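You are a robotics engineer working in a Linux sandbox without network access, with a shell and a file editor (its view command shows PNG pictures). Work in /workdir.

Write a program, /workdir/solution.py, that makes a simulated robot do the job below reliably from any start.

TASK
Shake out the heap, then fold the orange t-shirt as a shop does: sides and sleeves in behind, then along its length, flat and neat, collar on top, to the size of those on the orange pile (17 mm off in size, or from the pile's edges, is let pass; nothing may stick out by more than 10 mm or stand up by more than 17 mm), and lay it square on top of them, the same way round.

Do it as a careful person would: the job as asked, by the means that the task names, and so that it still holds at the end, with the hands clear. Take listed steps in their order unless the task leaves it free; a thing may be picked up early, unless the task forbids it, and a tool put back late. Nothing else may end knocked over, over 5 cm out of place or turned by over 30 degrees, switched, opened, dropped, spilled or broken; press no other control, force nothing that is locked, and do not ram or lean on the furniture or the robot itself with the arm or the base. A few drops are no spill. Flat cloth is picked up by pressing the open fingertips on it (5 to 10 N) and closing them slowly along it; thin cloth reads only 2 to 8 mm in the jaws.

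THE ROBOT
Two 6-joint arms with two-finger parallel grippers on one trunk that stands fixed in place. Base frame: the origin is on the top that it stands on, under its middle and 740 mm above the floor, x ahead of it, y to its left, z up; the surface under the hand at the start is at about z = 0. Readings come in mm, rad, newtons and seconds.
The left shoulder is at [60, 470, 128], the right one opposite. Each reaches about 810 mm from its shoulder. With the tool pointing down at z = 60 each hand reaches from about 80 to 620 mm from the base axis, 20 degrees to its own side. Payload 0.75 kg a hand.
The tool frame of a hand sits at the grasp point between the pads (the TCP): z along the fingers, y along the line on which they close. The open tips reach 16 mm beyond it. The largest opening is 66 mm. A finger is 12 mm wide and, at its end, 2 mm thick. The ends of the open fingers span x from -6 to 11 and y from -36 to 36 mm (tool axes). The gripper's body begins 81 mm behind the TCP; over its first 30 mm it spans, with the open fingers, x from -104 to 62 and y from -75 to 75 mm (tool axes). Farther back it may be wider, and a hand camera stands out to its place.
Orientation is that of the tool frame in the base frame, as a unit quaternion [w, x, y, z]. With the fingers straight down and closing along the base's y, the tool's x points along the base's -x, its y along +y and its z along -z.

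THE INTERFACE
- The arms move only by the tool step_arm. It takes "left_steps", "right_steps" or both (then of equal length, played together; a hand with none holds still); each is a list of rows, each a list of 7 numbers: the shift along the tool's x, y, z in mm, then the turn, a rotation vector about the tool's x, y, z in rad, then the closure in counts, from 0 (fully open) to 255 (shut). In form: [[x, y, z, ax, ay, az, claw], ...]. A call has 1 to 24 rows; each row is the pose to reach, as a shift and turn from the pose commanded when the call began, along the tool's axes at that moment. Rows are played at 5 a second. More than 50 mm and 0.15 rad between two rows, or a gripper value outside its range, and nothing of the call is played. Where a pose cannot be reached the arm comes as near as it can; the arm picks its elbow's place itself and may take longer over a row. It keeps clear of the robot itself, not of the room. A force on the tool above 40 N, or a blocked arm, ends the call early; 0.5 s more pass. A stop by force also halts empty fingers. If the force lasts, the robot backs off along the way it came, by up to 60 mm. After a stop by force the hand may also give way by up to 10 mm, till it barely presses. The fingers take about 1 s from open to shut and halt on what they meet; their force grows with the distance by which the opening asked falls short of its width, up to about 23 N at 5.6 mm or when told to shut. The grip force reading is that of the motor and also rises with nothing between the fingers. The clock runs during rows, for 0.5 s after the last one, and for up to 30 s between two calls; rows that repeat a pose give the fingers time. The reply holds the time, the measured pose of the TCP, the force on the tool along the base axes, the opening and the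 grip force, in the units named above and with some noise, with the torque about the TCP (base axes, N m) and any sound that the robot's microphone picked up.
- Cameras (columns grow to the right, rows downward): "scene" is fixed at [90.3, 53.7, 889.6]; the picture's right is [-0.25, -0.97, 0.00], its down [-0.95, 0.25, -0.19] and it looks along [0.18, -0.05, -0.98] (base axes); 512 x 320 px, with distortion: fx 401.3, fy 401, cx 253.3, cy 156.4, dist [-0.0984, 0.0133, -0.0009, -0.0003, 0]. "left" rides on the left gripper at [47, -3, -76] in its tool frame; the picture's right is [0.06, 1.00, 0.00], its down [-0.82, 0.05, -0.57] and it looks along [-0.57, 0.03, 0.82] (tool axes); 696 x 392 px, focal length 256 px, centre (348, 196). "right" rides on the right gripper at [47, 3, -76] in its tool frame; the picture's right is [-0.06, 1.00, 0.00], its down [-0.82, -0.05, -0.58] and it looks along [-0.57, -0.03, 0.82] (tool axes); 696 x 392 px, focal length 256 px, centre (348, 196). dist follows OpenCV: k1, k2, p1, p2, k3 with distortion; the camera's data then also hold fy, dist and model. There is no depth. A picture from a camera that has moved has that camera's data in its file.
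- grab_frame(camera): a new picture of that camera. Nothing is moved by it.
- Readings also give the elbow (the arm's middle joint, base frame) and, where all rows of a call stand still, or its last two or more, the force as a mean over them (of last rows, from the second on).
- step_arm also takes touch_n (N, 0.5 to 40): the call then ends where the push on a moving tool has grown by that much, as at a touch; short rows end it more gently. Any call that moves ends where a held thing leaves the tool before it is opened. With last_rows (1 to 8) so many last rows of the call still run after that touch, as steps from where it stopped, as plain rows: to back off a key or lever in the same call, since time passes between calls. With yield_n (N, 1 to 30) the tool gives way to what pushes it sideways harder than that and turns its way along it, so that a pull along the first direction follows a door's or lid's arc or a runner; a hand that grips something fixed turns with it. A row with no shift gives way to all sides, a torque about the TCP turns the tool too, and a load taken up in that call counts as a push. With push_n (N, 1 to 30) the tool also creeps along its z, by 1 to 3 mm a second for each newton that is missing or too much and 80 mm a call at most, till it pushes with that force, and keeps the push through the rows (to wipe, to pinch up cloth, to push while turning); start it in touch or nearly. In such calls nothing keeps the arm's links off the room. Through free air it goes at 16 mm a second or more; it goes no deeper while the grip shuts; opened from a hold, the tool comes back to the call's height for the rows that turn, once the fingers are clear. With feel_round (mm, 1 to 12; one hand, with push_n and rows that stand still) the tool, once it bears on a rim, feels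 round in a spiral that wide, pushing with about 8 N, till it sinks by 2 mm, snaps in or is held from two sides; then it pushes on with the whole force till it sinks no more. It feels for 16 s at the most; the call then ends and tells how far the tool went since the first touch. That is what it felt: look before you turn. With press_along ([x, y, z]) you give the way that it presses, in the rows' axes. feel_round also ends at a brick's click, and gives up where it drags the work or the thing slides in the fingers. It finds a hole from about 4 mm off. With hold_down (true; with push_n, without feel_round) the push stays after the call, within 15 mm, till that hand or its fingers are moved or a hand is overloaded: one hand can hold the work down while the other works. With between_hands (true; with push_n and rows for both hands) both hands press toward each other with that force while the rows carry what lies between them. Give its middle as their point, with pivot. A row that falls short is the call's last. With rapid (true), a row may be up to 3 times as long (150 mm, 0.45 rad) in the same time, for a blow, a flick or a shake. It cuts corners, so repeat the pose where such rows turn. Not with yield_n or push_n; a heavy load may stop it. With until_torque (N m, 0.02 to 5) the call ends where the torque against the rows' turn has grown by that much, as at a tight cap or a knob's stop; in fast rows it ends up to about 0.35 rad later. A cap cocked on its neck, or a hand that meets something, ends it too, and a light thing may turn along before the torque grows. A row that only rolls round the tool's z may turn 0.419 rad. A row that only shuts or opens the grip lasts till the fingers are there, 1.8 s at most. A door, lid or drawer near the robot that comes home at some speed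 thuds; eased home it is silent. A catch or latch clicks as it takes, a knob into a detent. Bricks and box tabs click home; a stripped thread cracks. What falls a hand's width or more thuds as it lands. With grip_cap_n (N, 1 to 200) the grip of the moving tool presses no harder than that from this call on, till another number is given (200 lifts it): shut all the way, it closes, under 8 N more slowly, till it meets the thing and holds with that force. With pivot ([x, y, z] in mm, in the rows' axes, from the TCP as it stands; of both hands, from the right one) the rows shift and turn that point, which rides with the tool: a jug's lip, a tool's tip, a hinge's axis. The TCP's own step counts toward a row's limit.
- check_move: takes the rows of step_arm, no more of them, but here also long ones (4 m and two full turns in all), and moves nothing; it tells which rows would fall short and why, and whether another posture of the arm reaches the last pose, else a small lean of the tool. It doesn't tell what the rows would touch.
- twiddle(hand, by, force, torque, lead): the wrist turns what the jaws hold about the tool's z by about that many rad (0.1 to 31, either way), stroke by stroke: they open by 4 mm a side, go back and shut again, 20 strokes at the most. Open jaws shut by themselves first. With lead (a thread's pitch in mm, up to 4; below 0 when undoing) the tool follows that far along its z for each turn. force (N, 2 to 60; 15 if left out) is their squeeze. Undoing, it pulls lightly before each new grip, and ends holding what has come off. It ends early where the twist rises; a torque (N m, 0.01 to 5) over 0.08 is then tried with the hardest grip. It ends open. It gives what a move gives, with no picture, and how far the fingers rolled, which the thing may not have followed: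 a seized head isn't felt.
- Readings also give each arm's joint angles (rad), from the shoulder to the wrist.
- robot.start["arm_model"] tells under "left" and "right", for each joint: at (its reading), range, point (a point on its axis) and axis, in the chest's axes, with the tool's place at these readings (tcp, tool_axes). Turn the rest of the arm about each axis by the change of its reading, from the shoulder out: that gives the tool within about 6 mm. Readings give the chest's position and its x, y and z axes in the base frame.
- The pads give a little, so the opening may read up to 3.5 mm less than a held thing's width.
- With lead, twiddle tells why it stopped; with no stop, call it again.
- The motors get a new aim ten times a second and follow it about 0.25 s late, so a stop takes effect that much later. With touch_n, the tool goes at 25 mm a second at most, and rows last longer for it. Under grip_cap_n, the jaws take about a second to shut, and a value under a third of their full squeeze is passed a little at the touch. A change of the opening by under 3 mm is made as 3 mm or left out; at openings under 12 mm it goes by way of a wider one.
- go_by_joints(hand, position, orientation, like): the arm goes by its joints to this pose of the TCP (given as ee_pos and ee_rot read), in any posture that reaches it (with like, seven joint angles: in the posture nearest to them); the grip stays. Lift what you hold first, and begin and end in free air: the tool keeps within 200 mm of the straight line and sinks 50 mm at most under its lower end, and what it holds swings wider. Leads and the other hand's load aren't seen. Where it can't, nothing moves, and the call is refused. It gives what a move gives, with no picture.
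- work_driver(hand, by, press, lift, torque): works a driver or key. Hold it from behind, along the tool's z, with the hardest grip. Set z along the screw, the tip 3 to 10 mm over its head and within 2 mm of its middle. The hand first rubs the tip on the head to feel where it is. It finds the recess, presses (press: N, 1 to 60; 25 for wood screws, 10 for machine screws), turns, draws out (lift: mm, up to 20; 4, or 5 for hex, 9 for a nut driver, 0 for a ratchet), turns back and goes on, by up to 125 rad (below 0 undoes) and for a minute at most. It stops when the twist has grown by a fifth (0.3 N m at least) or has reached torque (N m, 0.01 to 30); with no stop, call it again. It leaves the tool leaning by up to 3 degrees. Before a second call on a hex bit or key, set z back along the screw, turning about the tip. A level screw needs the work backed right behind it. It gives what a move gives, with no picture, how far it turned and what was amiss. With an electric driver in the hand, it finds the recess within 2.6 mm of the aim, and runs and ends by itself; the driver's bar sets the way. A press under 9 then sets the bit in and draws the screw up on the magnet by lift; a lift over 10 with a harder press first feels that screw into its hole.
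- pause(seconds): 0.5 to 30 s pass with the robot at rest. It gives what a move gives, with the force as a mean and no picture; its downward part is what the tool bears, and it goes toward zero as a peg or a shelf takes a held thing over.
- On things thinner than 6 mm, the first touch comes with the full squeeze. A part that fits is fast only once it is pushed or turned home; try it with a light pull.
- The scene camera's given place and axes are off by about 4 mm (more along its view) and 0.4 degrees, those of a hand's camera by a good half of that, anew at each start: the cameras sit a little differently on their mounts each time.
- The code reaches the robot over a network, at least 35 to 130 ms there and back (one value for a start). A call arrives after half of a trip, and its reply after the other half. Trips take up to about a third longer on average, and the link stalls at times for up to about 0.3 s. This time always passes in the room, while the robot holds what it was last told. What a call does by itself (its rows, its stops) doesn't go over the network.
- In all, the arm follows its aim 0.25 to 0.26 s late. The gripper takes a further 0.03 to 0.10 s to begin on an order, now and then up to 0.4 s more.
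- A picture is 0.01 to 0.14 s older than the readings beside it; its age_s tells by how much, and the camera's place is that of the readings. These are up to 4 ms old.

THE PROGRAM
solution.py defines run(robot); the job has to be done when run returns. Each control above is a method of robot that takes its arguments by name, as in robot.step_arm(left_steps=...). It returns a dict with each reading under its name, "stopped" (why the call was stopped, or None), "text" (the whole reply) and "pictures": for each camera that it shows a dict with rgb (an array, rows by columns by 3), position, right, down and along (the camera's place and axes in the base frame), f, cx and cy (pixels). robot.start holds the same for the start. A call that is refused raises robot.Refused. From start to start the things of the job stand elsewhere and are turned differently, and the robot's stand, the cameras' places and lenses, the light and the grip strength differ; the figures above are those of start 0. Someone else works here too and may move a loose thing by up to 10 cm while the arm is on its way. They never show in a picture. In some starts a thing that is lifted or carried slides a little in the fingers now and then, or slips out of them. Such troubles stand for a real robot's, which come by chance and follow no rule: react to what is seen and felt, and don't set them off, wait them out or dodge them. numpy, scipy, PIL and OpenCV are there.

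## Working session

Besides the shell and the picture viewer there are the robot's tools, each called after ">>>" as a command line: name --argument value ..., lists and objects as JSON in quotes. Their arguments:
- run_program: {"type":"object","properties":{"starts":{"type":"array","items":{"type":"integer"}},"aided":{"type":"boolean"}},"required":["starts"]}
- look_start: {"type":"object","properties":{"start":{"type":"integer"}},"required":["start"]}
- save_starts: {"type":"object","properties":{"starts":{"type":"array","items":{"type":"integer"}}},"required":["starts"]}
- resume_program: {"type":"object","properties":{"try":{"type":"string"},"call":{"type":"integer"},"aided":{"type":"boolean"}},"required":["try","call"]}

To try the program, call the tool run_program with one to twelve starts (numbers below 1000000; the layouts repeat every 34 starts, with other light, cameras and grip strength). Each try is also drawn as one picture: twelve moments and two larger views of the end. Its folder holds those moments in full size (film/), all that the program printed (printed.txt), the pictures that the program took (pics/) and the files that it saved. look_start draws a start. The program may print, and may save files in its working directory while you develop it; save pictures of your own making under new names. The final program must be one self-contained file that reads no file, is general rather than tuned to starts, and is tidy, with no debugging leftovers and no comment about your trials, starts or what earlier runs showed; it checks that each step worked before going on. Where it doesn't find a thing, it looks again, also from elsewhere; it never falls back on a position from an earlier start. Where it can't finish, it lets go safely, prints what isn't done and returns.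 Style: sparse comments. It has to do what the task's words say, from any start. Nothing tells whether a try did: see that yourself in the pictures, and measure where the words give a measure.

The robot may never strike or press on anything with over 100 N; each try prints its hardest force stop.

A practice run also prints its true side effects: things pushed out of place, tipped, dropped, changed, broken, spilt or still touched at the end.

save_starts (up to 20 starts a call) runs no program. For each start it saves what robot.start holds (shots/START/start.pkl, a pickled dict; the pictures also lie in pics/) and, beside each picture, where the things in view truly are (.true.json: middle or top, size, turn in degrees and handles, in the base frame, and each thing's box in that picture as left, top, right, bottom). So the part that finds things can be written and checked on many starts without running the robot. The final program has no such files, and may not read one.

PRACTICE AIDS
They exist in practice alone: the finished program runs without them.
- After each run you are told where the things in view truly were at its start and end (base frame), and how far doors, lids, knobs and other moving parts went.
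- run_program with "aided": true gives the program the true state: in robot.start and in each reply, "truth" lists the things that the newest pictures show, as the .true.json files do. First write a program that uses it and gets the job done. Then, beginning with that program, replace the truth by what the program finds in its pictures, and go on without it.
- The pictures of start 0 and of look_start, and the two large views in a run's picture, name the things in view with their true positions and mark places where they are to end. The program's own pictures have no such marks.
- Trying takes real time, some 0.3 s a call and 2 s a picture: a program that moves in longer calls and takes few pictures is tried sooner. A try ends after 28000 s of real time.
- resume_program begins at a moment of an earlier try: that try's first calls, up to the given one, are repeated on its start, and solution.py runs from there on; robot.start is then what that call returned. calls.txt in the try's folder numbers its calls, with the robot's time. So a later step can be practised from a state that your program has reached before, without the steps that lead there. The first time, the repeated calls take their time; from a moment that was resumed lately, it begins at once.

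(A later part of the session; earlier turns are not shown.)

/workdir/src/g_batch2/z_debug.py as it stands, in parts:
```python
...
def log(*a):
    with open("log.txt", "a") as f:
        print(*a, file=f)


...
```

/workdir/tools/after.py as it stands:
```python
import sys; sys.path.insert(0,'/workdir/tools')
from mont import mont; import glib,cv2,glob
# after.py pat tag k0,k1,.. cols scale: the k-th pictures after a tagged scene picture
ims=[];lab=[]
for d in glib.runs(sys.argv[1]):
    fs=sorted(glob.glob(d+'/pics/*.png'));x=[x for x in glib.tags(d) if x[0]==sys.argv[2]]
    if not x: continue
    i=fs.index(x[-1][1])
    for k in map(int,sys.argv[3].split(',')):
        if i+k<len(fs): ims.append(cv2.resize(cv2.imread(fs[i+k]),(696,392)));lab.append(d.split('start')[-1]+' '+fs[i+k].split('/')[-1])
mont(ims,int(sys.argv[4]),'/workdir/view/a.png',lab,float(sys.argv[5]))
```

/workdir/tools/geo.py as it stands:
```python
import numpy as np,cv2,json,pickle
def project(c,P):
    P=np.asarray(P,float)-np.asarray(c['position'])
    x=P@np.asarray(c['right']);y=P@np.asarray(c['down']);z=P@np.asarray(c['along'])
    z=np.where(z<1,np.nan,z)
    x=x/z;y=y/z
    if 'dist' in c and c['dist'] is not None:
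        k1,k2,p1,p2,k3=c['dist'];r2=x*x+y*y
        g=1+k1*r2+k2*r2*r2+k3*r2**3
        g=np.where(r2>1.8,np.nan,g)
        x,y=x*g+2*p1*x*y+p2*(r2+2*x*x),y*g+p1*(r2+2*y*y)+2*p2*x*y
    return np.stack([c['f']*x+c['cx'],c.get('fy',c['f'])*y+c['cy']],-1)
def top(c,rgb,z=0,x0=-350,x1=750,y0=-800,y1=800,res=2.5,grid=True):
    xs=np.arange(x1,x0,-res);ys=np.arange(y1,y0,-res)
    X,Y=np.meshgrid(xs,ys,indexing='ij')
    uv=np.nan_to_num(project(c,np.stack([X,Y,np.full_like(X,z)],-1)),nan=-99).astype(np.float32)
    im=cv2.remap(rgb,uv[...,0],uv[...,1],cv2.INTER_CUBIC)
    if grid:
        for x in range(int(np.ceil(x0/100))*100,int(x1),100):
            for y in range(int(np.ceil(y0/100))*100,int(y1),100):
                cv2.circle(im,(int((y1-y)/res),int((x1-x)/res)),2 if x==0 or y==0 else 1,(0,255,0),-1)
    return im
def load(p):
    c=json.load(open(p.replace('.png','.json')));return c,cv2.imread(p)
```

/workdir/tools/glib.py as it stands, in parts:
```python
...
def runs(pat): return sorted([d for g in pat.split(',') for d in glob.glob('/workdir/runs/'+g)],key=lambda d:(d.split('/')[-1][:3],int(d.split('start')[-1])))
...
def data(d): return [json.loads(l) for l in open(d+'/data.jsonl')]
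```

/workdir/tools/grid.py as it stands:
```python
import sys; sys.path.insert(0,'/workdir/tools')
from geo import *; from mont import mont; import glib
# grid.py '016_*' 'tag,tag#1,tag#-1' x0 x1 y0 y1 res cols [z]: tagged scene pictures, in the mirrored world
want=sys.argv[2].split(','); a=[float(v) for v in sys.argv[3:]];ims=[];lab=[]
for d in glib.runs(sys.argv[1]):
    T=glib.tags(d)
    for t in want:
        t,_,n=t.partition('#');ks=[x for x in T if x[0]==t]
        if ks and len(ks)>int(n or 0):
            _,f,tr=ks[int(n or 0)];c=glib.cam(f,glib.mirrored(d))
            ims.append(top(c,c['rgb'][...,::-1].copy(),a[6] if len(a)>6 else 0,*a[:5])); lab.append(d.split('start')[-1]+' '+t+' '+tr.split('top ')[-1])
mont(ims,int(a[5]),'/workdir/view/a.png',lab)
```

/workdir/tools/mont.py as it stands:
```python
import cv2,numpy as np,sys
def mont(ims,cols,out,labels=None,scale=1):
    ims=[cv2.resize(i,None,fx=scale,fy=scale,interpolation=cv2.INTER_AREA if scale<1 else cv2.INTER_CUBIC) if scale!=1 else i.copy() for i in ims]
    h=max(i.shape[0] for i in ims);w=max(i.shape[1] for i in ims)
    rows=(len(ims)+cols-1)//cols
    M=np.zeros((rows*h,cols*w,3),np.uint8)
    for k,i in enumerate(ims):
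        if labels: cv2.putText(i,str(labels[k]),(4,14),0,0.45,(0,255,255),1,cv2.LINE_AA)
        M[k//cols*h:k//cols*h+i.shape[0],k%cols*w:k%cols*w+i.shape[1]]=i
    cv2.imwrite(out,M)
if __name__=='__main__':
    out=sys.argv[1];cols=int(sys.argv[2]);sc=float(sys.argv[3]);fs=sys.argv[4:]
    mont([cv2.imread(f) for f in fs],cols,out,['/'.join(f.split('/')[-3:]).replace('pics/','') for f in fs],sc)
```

View /workdir/view/a.png

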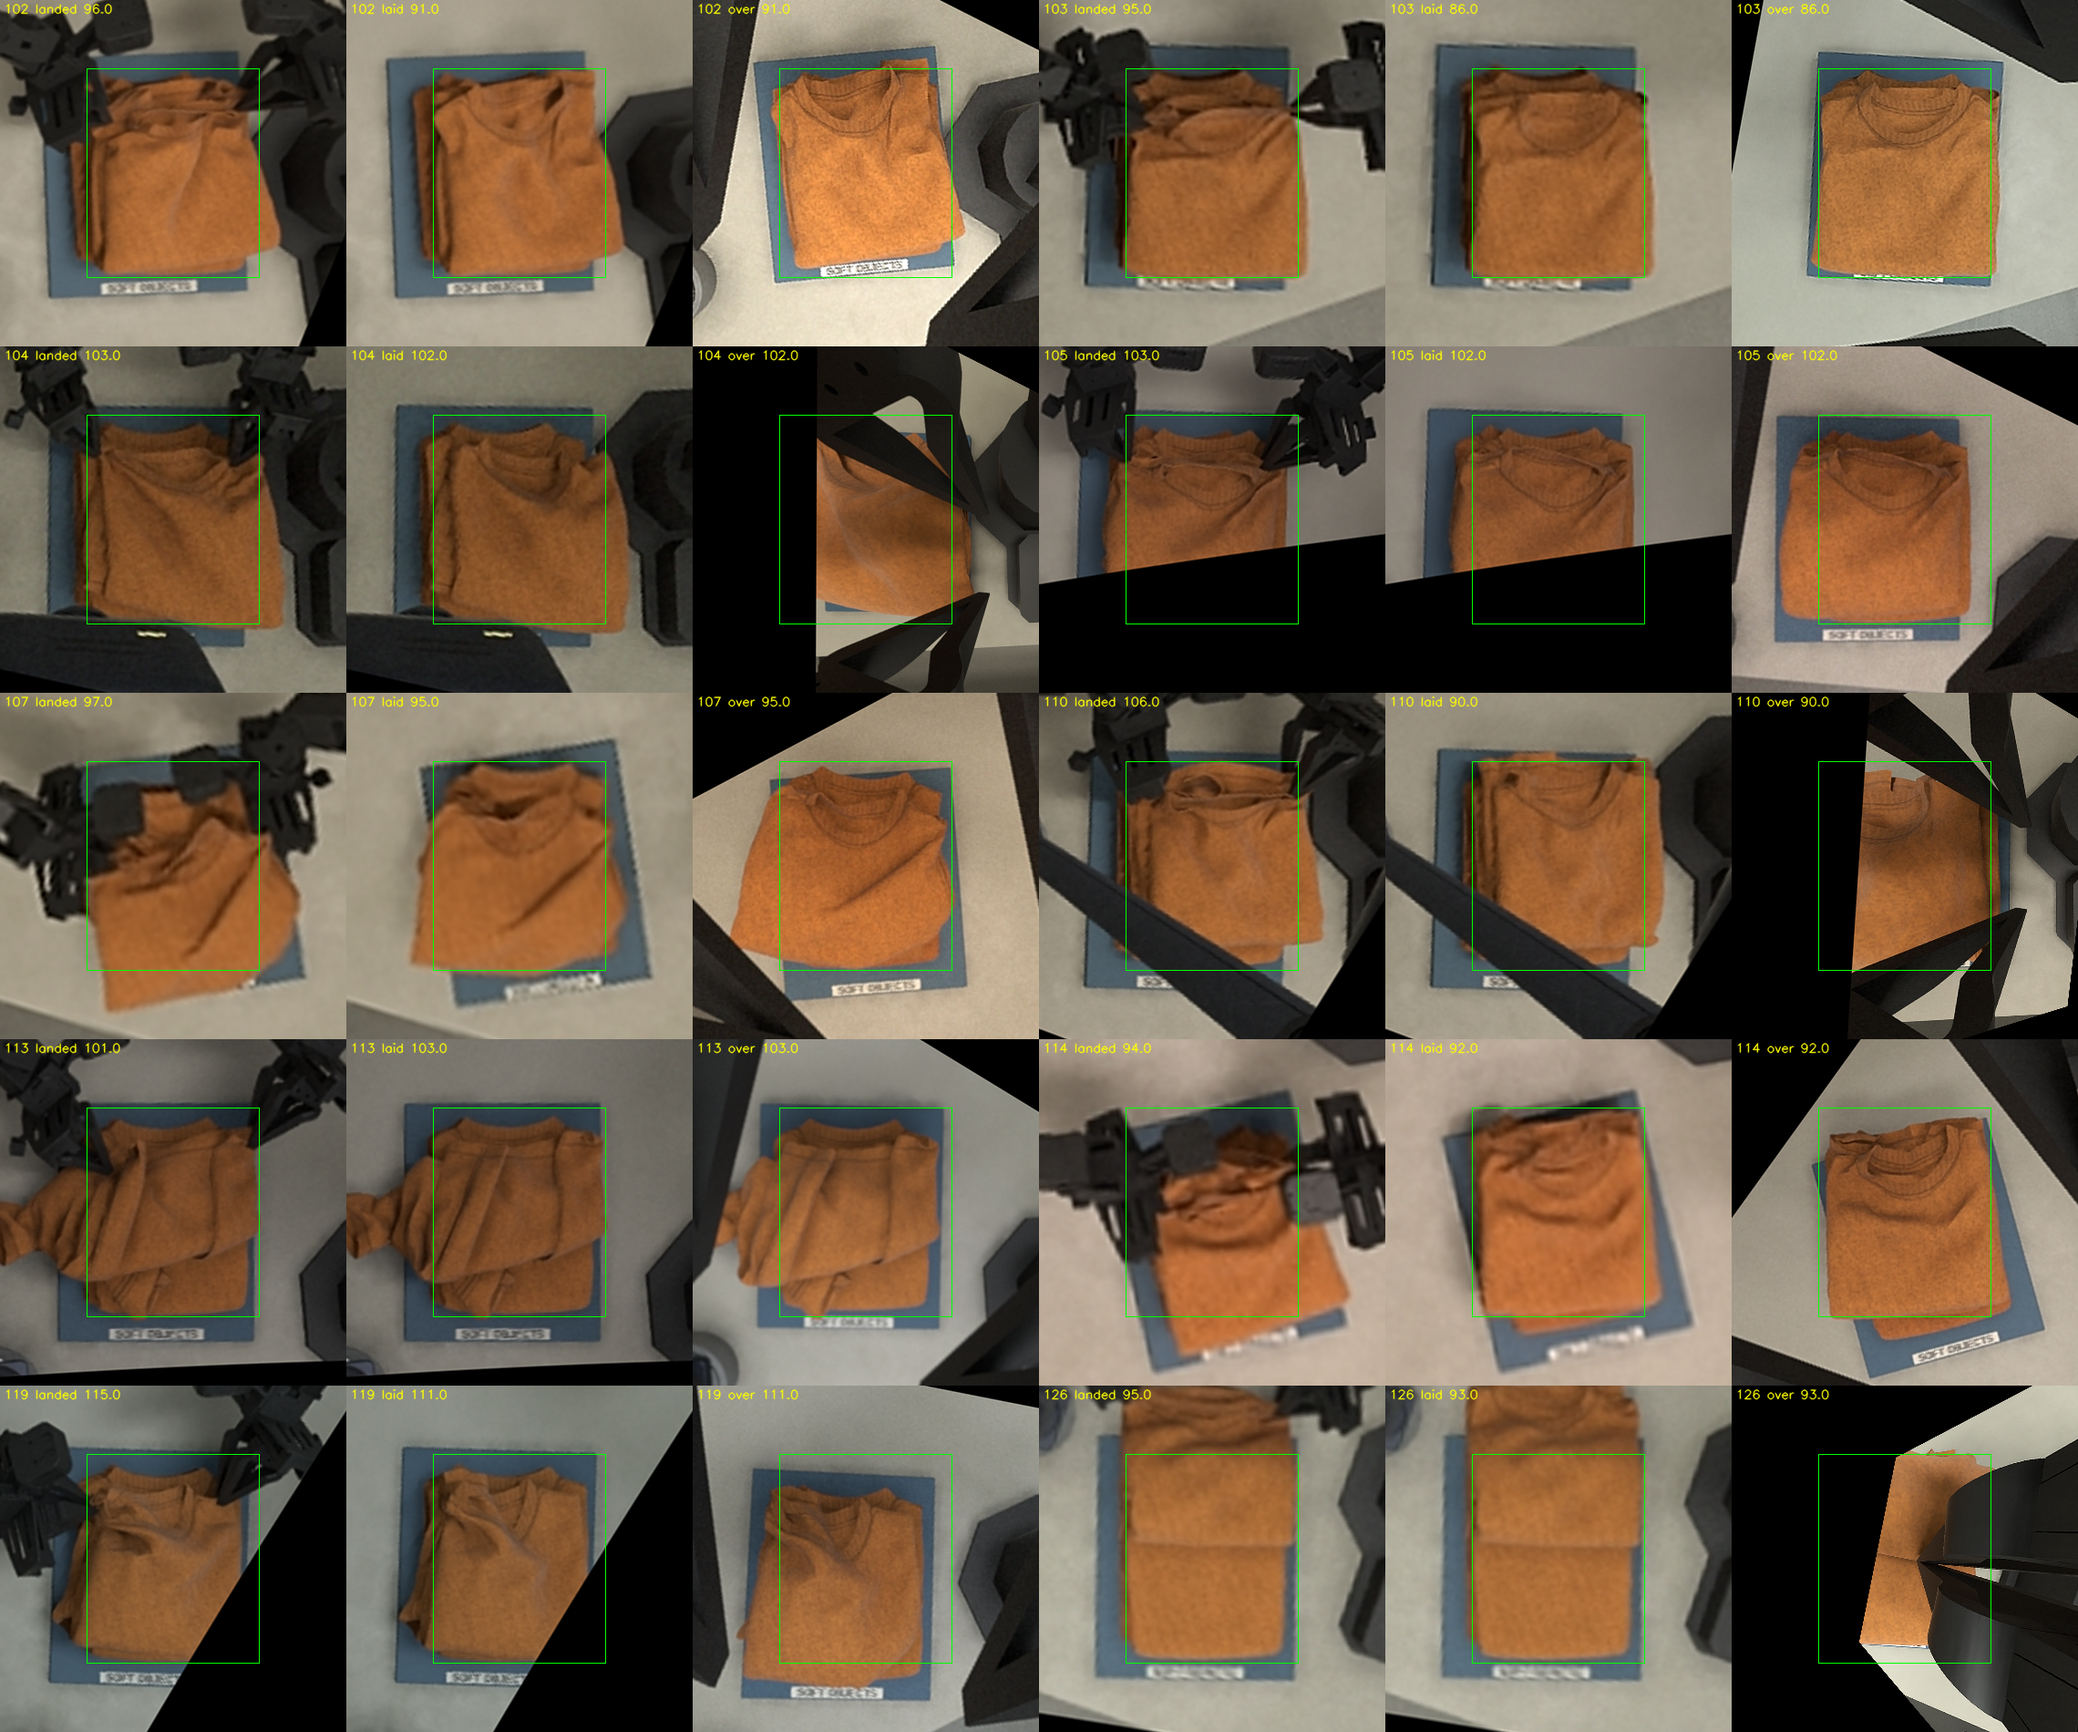

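```bash
cd /workdir; cat tools/glib.py; cat > tools/pilemove.py <<'E'
import sys; sys.path.insert(0,'/workdir/tools')
import glib,numpy as np
for d in glib.runs(sys.argv[1]):
    last=None;print(d)
    for r in glib.data(d):
        P=[t for t in (r.get('truth') or []) if t['name'].startswith('folded') and t['centre'][2]>30]
        if P:
            p=np.array(P[0]['centre'][:2]+[P[0]['yaw']])
            if last is not None and abs(p-last[1]).max()>1.5: print('   t',last[0],'->',r['time'],(p-last[1]).round())
            last=r['time'],p
E
python3 tools/pilemove.py '020_*'
```

```text
import sys,glob,json,numpy as np,cv2,types
sys.path.insert(0,'/workdir/tools')
from mont import mont
def build():
    S=types.ModuleType('S'); exec(compile(''.join(open(f).read() for f in sorted(glob.glob('/workdir/g/[a-y]_*.py'))),'all','exec'),S.__dict__); S.log=lambda *a:None; return S
def cam(p,mirror=False):
    c=json.load(open(p.replace('.png','.json')))
    for k in ('position','right','down','along'): c[k]=np.array(c[k],float)*([1,-1,1] if mirror else 1)
    c['rgb']=cv2.imread(p)[...,::-1].copy(); return c
SHOTS=sorted(int(d.split('/')[-1]) for d in glob.glob('/workdir/shots/*'))
def truth(n): return json.load(open(f'/workdir/shots/{n}/pics/000_scene.true.json'))['things']
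def tagged(d):
    L=open(d+'/log.txt').read().split('\n');tags=['start']+[l[3:].strip() for l in L if l.startswith('==')]
    return dict(zip(tags,sorted(glob.glob(d+'/pics/*_scene.png'))))
def tags(d):
    """[(tag, scene picture path, last truth line)] of a run in the new log format"""
    L=open(d+'/log.txt').read().split('\n');fs=sorted(glob.glob(d+'/pics/*_scene.png'));out=[];tr=''
    for i,l in enumerate(L):
        if l.startswith('    truth'): tr=l
        if l.startswith('=='):
            t,n=l[3:].rsplit(' ',1);out.append((t,fs[int(n)],tr))
    return out
def runs(pat): return sorted([d for g in pat.split(',') for d in glob.glob('/workdir/runs/'+g)],key=lambda d:(d.split('/')[-1][:3],int(d.split('start')[-1])))
def mirrored(d): return 'mirrored True' in open(d+'/log.txt').read()
def data(d): return [json.loads(l) for l in open(d+'/data.jsonl')]
/workdir/runs/020_start102
   t 62.3 -> 64.0 [-5. -8. -4.]
/workdir/runs/020_start103
/workdir/runs/020_start104
/workdir/runs/020_start105
   t 62.5 -> 64.1 [  1. -24.  -1.]
   t 216.4 -> 218.3 [ 2. -1.  2.]
/workdir/runs/020_start107
   t 253.3 -> 255.2 [-15. -20. -10.]
/workdir/runs/020_start110
/workdir/runs/020_start113
/workdir/runs/020_start114
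   t 237.9 -> 240.2 [-30. -22. -15.]
/workdir/runs/020_start119
   t 62.8 -> 64.4 [ 0. -2.  0.]
/workdir/runs/020_start123
/workdir/runs/020_start124
/workdir/runs/020_start126
   t 246.4 -> 250.4 [2. 1. 0.]
```

```bash
cd /workdir; cat > tools/lg.py <<'E'
import sys,re
# lg.py dir t0 t1 [truth]
t=0
for l in open(sys.argv[1]+'/log.txt'):
    m=re.match(r'\[t=([\d.]+)',l)
    if m: t=float(m.group(1))
    if float(sys.argv[2])<=t<=float(sys.argv[3]) and (len(sys.argv)>4 or not l.startswith('    truth')): print(re.sub(r' r=\d+','',l.rstrip())[:230])
E
python3 tools/lg.py runs/020_start105 50 68; echo; python3 tools/lg.py runs/020_start114 222 262
```

```text
[t=50.4] 17r  | l [269,209,419] e[-1,5,3] op 3.4 F[-4,3,-8] | r [329,-85,505] e[-4,-5,-3] op 1.9 F[-8,-4,-10]
[t=53.7] 10r ['rapid'] | l [269,209,419] e[-3,4,4] op 3.4 F[-5,3,-9] | r [329,-85,505] e[-2,-5,3] op 1.9 F[-9,-5,-12]
[t=59.1] 24r  | l [326,274,322] e[3,1,0] op 3.4 F[5,-4,6] | r [420,-21,329] e[7,2,-18] op 1.5 F[11,10,7]
[t=62.5] 14r  | l [12,192,14] e[5,-1,5] op 3.4 F[0,0,4] | r [160,-73,14] e[4,2,4] op 1.5 F[1,2,4]
[t=64.1] 5r  | l [-9,220,24] e[4,0,-2] op 25.5 F[-1,-7,-2] | r [166,-104,45] e[1,2,-10] op 25.8 F[3,7,-2]
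[t=65.3] 3r  | l [-9,220,114] e[3,3,-5] op 25.5 F[1,-2,-4] | r [166,-104,135] e[0,-3,-17] op 25.8 F[0,0,-5]

[t=224.4] 17r ['push_n'] | l [254,141,13] e[7,-3,-4] op 8.4 F[4,-3,10] | r [351,24,13] e[-1,3,-3] op 7.4 F[5,7,10]
[t=225.4] 2r  | l [255,135,45] e[-2,13,-10] op 6.8 F[0,-1,-6] | r [346,29,45] e[1,-9,-23] op 6.8 F[0,1,-4]
GRIP right op 6.8 in 28 side -1
GRIP left op 6.8 in 28 side 2
[t=227.6] 7r  | l [160,79,264] e[1,9,-4] op 6.8 F[0,5,-6] | r [252,-28,264] e[7,-1,-19] op 6.8 F[0,2,-4]
== lifted 16
[t=231.4] 15r  | l [453,-202,259] e[-3,6,-3] op 6.5 F[-7,10,2] | r [440,-332,259] e[-1,-4,8] op 6.5 F[-7,1,-4]
== hung 17
[t=232.5] 1r  | l [453,-202,237] e[-3,5,0] op 6.5 F[-2,3,1] | r [440,-332,237] e[2,-4,11] op 6.5 F[1,1,3]
[t=233.5] 2r  | l [456,-208,237] e[-3,7,-2] op 6.5 F[-7,11,2] | r [437,-328,227] e[4,-7,7] op 6.5 F[3,0,4]
[t=236.7] 13r  | l [266,-187,76] e[3,10,0] op 6.8 F[-2,15,0] | r [252,-317,76] e[6,-6,6] op 6.8 F[7,0,0]
[t=237.9] 2r  | l [257,-196,62] e[7,10,6] op 7.1 F[-1,16,2] | r [240,-311,56] e[6,-6,7] op 6.8 F[6,-1,2]
== landed 18
[t=240.2] 5r  | l [199,-192,75] e[11,6,-11] op 25.1 F[4,-14,3] | r [177,-306,66] e[3,-8,1] op 25.4 F[3,1,-6]
[t=241.3] 3r  | l [199,-192,165] e[1,8,-33] op 26.0 F[0,2,-5] | r [177,-306,156] e[3,-6,0] op 25.4 F[2,1,-4]
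[t=246.4] 20r  | l [300,530,250] e[-2,3,1] op 66.0 F[-4,-1,-6] | r [300,-530,250] e[1,-2,7] op 66.0 F[-4,1,-6]
== laid 19
    strain 6
[t=250.8] 18r  | r [353,-272,362] e[1,-6,6] op 66.0 F[-3,-5,-6]
over [ -2.  35.  36. -18.]
    strain 0
[t=256.4] 24r  | r [156,-185,96] e[4,-6,9] op 66.0 F[0,0,3]
nudge [-50. 155.] 28 shift [-34. -13.]
[t=257.8] 3r  | r [123,-198,46] e[6,-6,3] op 66.0 F[0,0,3]
[t=258.7] 2r  | r [117,-193,43] e[5,-9,-1] op 66.0 F[-1,-5,1]
[t=259.9] 3r  | r [165,-202,46] e[2,-8,0] op 66.0 F[-3,-4,-1]
[t=260.9] 2r  | r [163,-194,46] e[5,-9,0] op 66.0 F[-1,-6,-1]
[t=261.7] 1r  | r [147,-193,56] e[5,-11,-9] op 66.0 F[1,1,-4]
```

```bash
cd /workdir; python3 tools/grid.py '020_*' 'flat,flat#-1,strip,stack' 0 600 -220 480 2.8 8
```

```text
(no output)
```

View /workdir/view/a.png

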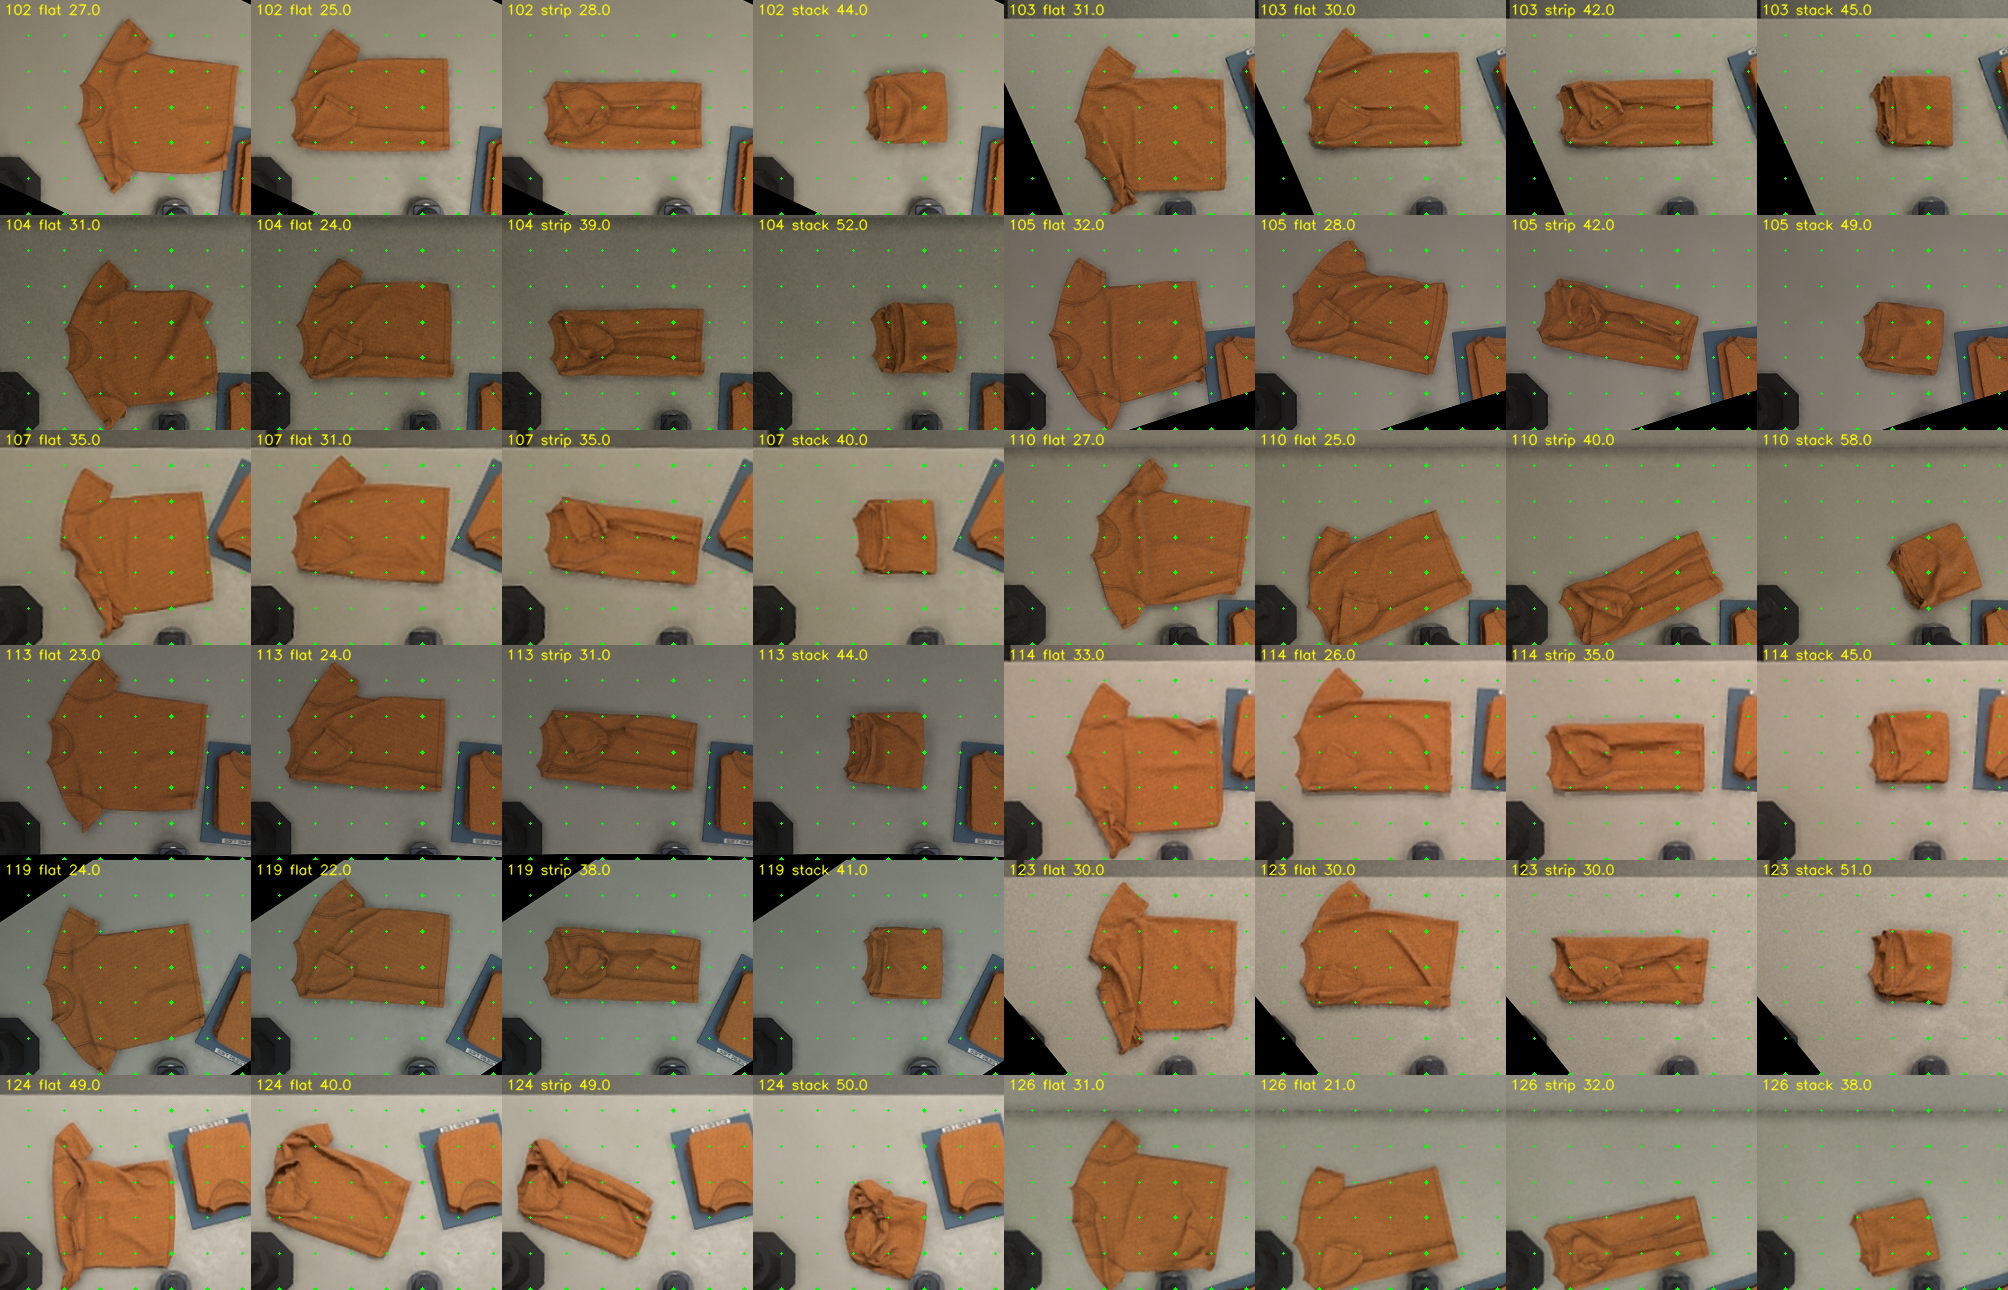

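```bash
cd /workdir; python3 tools/after.py '020_*' ready 1,2,3,4 4 0.72
```

```text
(no output)
```

View /workdir/view/a.png

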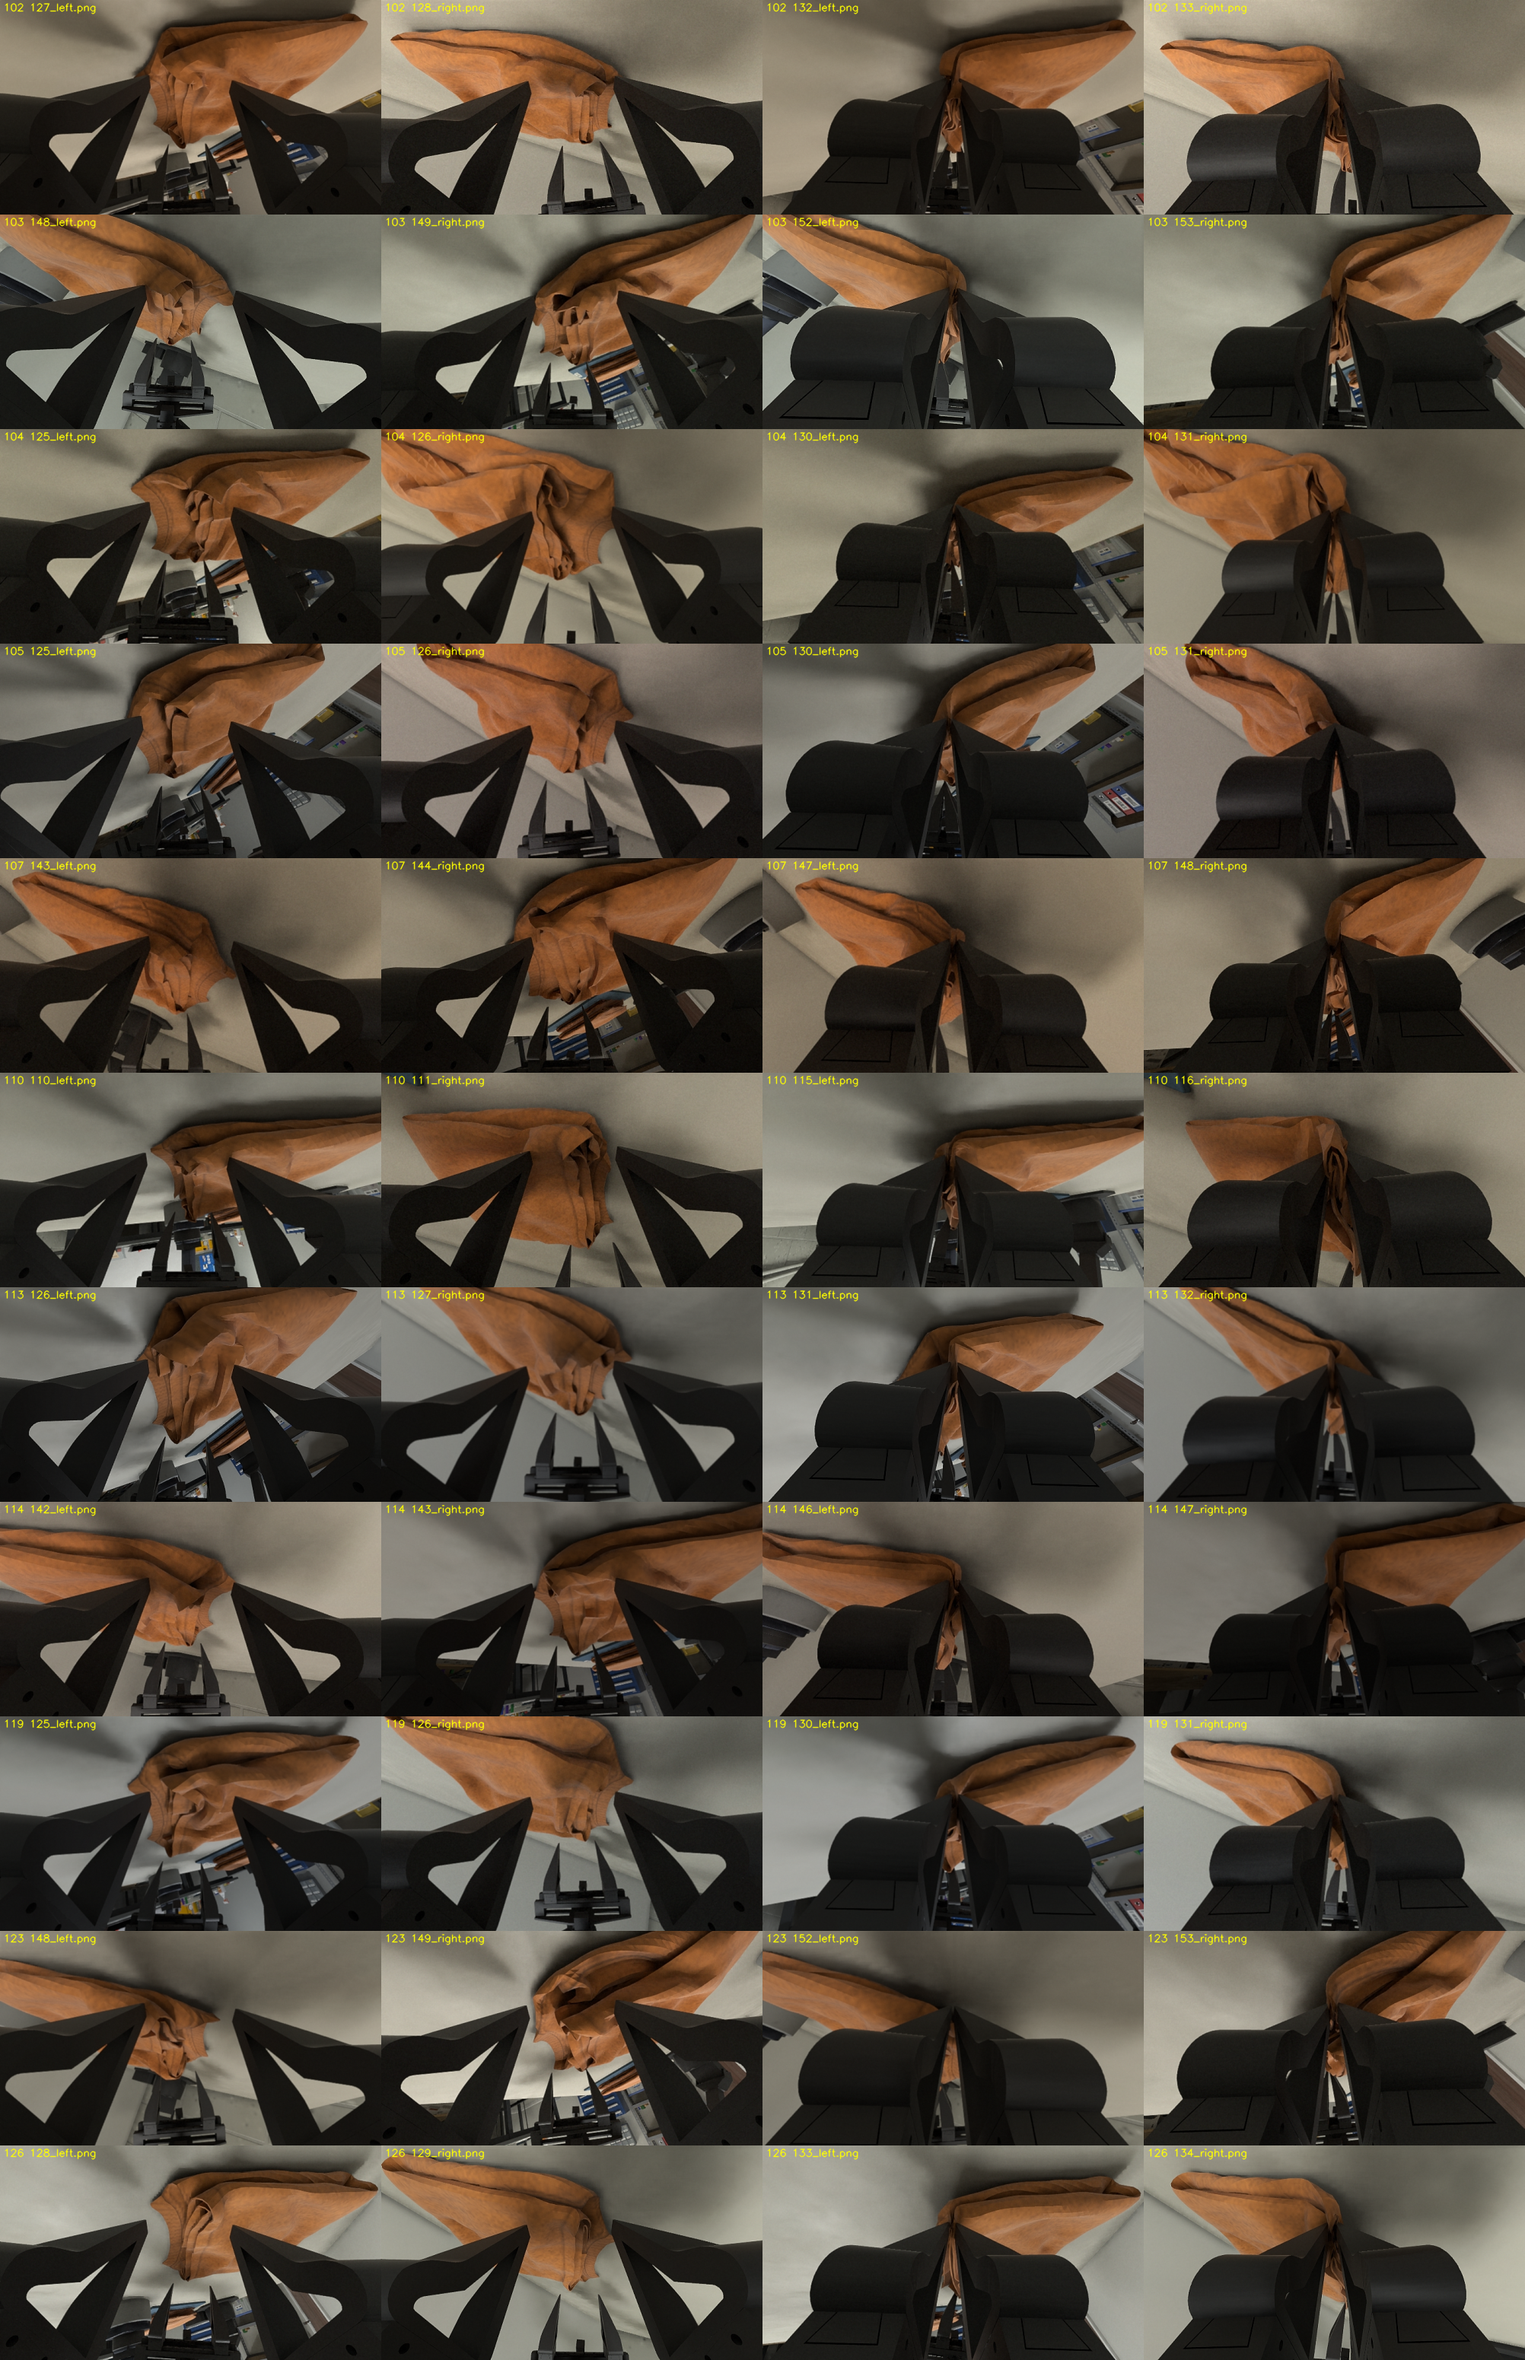

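```bash
cd /workdir; python3 tools/after.py '020_*' hung -1,0,1,2,3,4,5 7 0.42; for d in runs/020_*; do echo $d $(grep -A14 "^ready" $d/log.txt | grep -E "GRIP|align" | tr -s ' ' | tr '\n' ';'); done
```

```text
runs/020_start102 align left [2. 2.] rim -3.0; align right [ 6. -4.] rim None;GRIP left op 6.5 in 30 side -2;GRIP right op 6.5 in 25 side 2;
runs/020_start103 align right [4. 3.] rim None; align left [2. 0.] rim None;GRIP right op 4.6 in 27 side 2;GRIP left op 6.0 in 28 side 4;
runs/020_start104 align left [10. -5.] rim -0.7; align right [10. 4.] rim -0.1;GRIP left op 2.0 in 41 side -1;GRIP right op 3.5 in 40 side 1;
runs/020_start105 align left [10. 12.] rim -1.5; align right [ 6. -4.] rim -3.5;GRIP left op 3.4 in 29 side -3;GRIP right op 0.0 in 17 side 1;
runs/020_start107 align right [ 7. 26.] rim None; align left [-2. 9.] rim -0.3;GRIP right op 3.5 in 41 side 6;GRIP left op 6.4 in 41 side 3;
runs/020_start110 align left [-6. 8.] rim None; align right [-11. 18.] rim 0.6;GRIP left op 5.1 in 23 side 3;GRIP right op 6.6 in 21 side 4;
runs/020_start113 align left [10. 4.] rim 3.3; align right [-12. 6.] rim -2.9;GRIP left op 3.4 in 38 side 0;GRIP right op 4.2 in 36 side -1;
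runs/020_start114 align right [ 4. -4.] rim -2.3; align left [-4. -8.] rim -0.5;GRIP right op 6.8 in 28 side -1;GRIP left op 6.8 in 28 side 2;
runs/020_start119 align left [8. 4.] rim 0.8; align right [-10. -10.] rim -2.5;GRIP left op 4.2 in 25 side -3;GRIP right op 3.0 in 21 side 10;
runs/020_start123 align right [-0. 18.] rim 0.4; align left [-4. 8.] rim -1.2;GRIP right op 1.7 in 17 side 14;GRIP left op 4.2 in 28 side 5;
runs/020_start124
runs/020_start126 align left [-2. -2.] rim -0.4; align right [ 4. -10.] rim -0.7;GRIP left op 3.8 in 28 side 0;GRIP right op 5.0 in 26 side 2;
```

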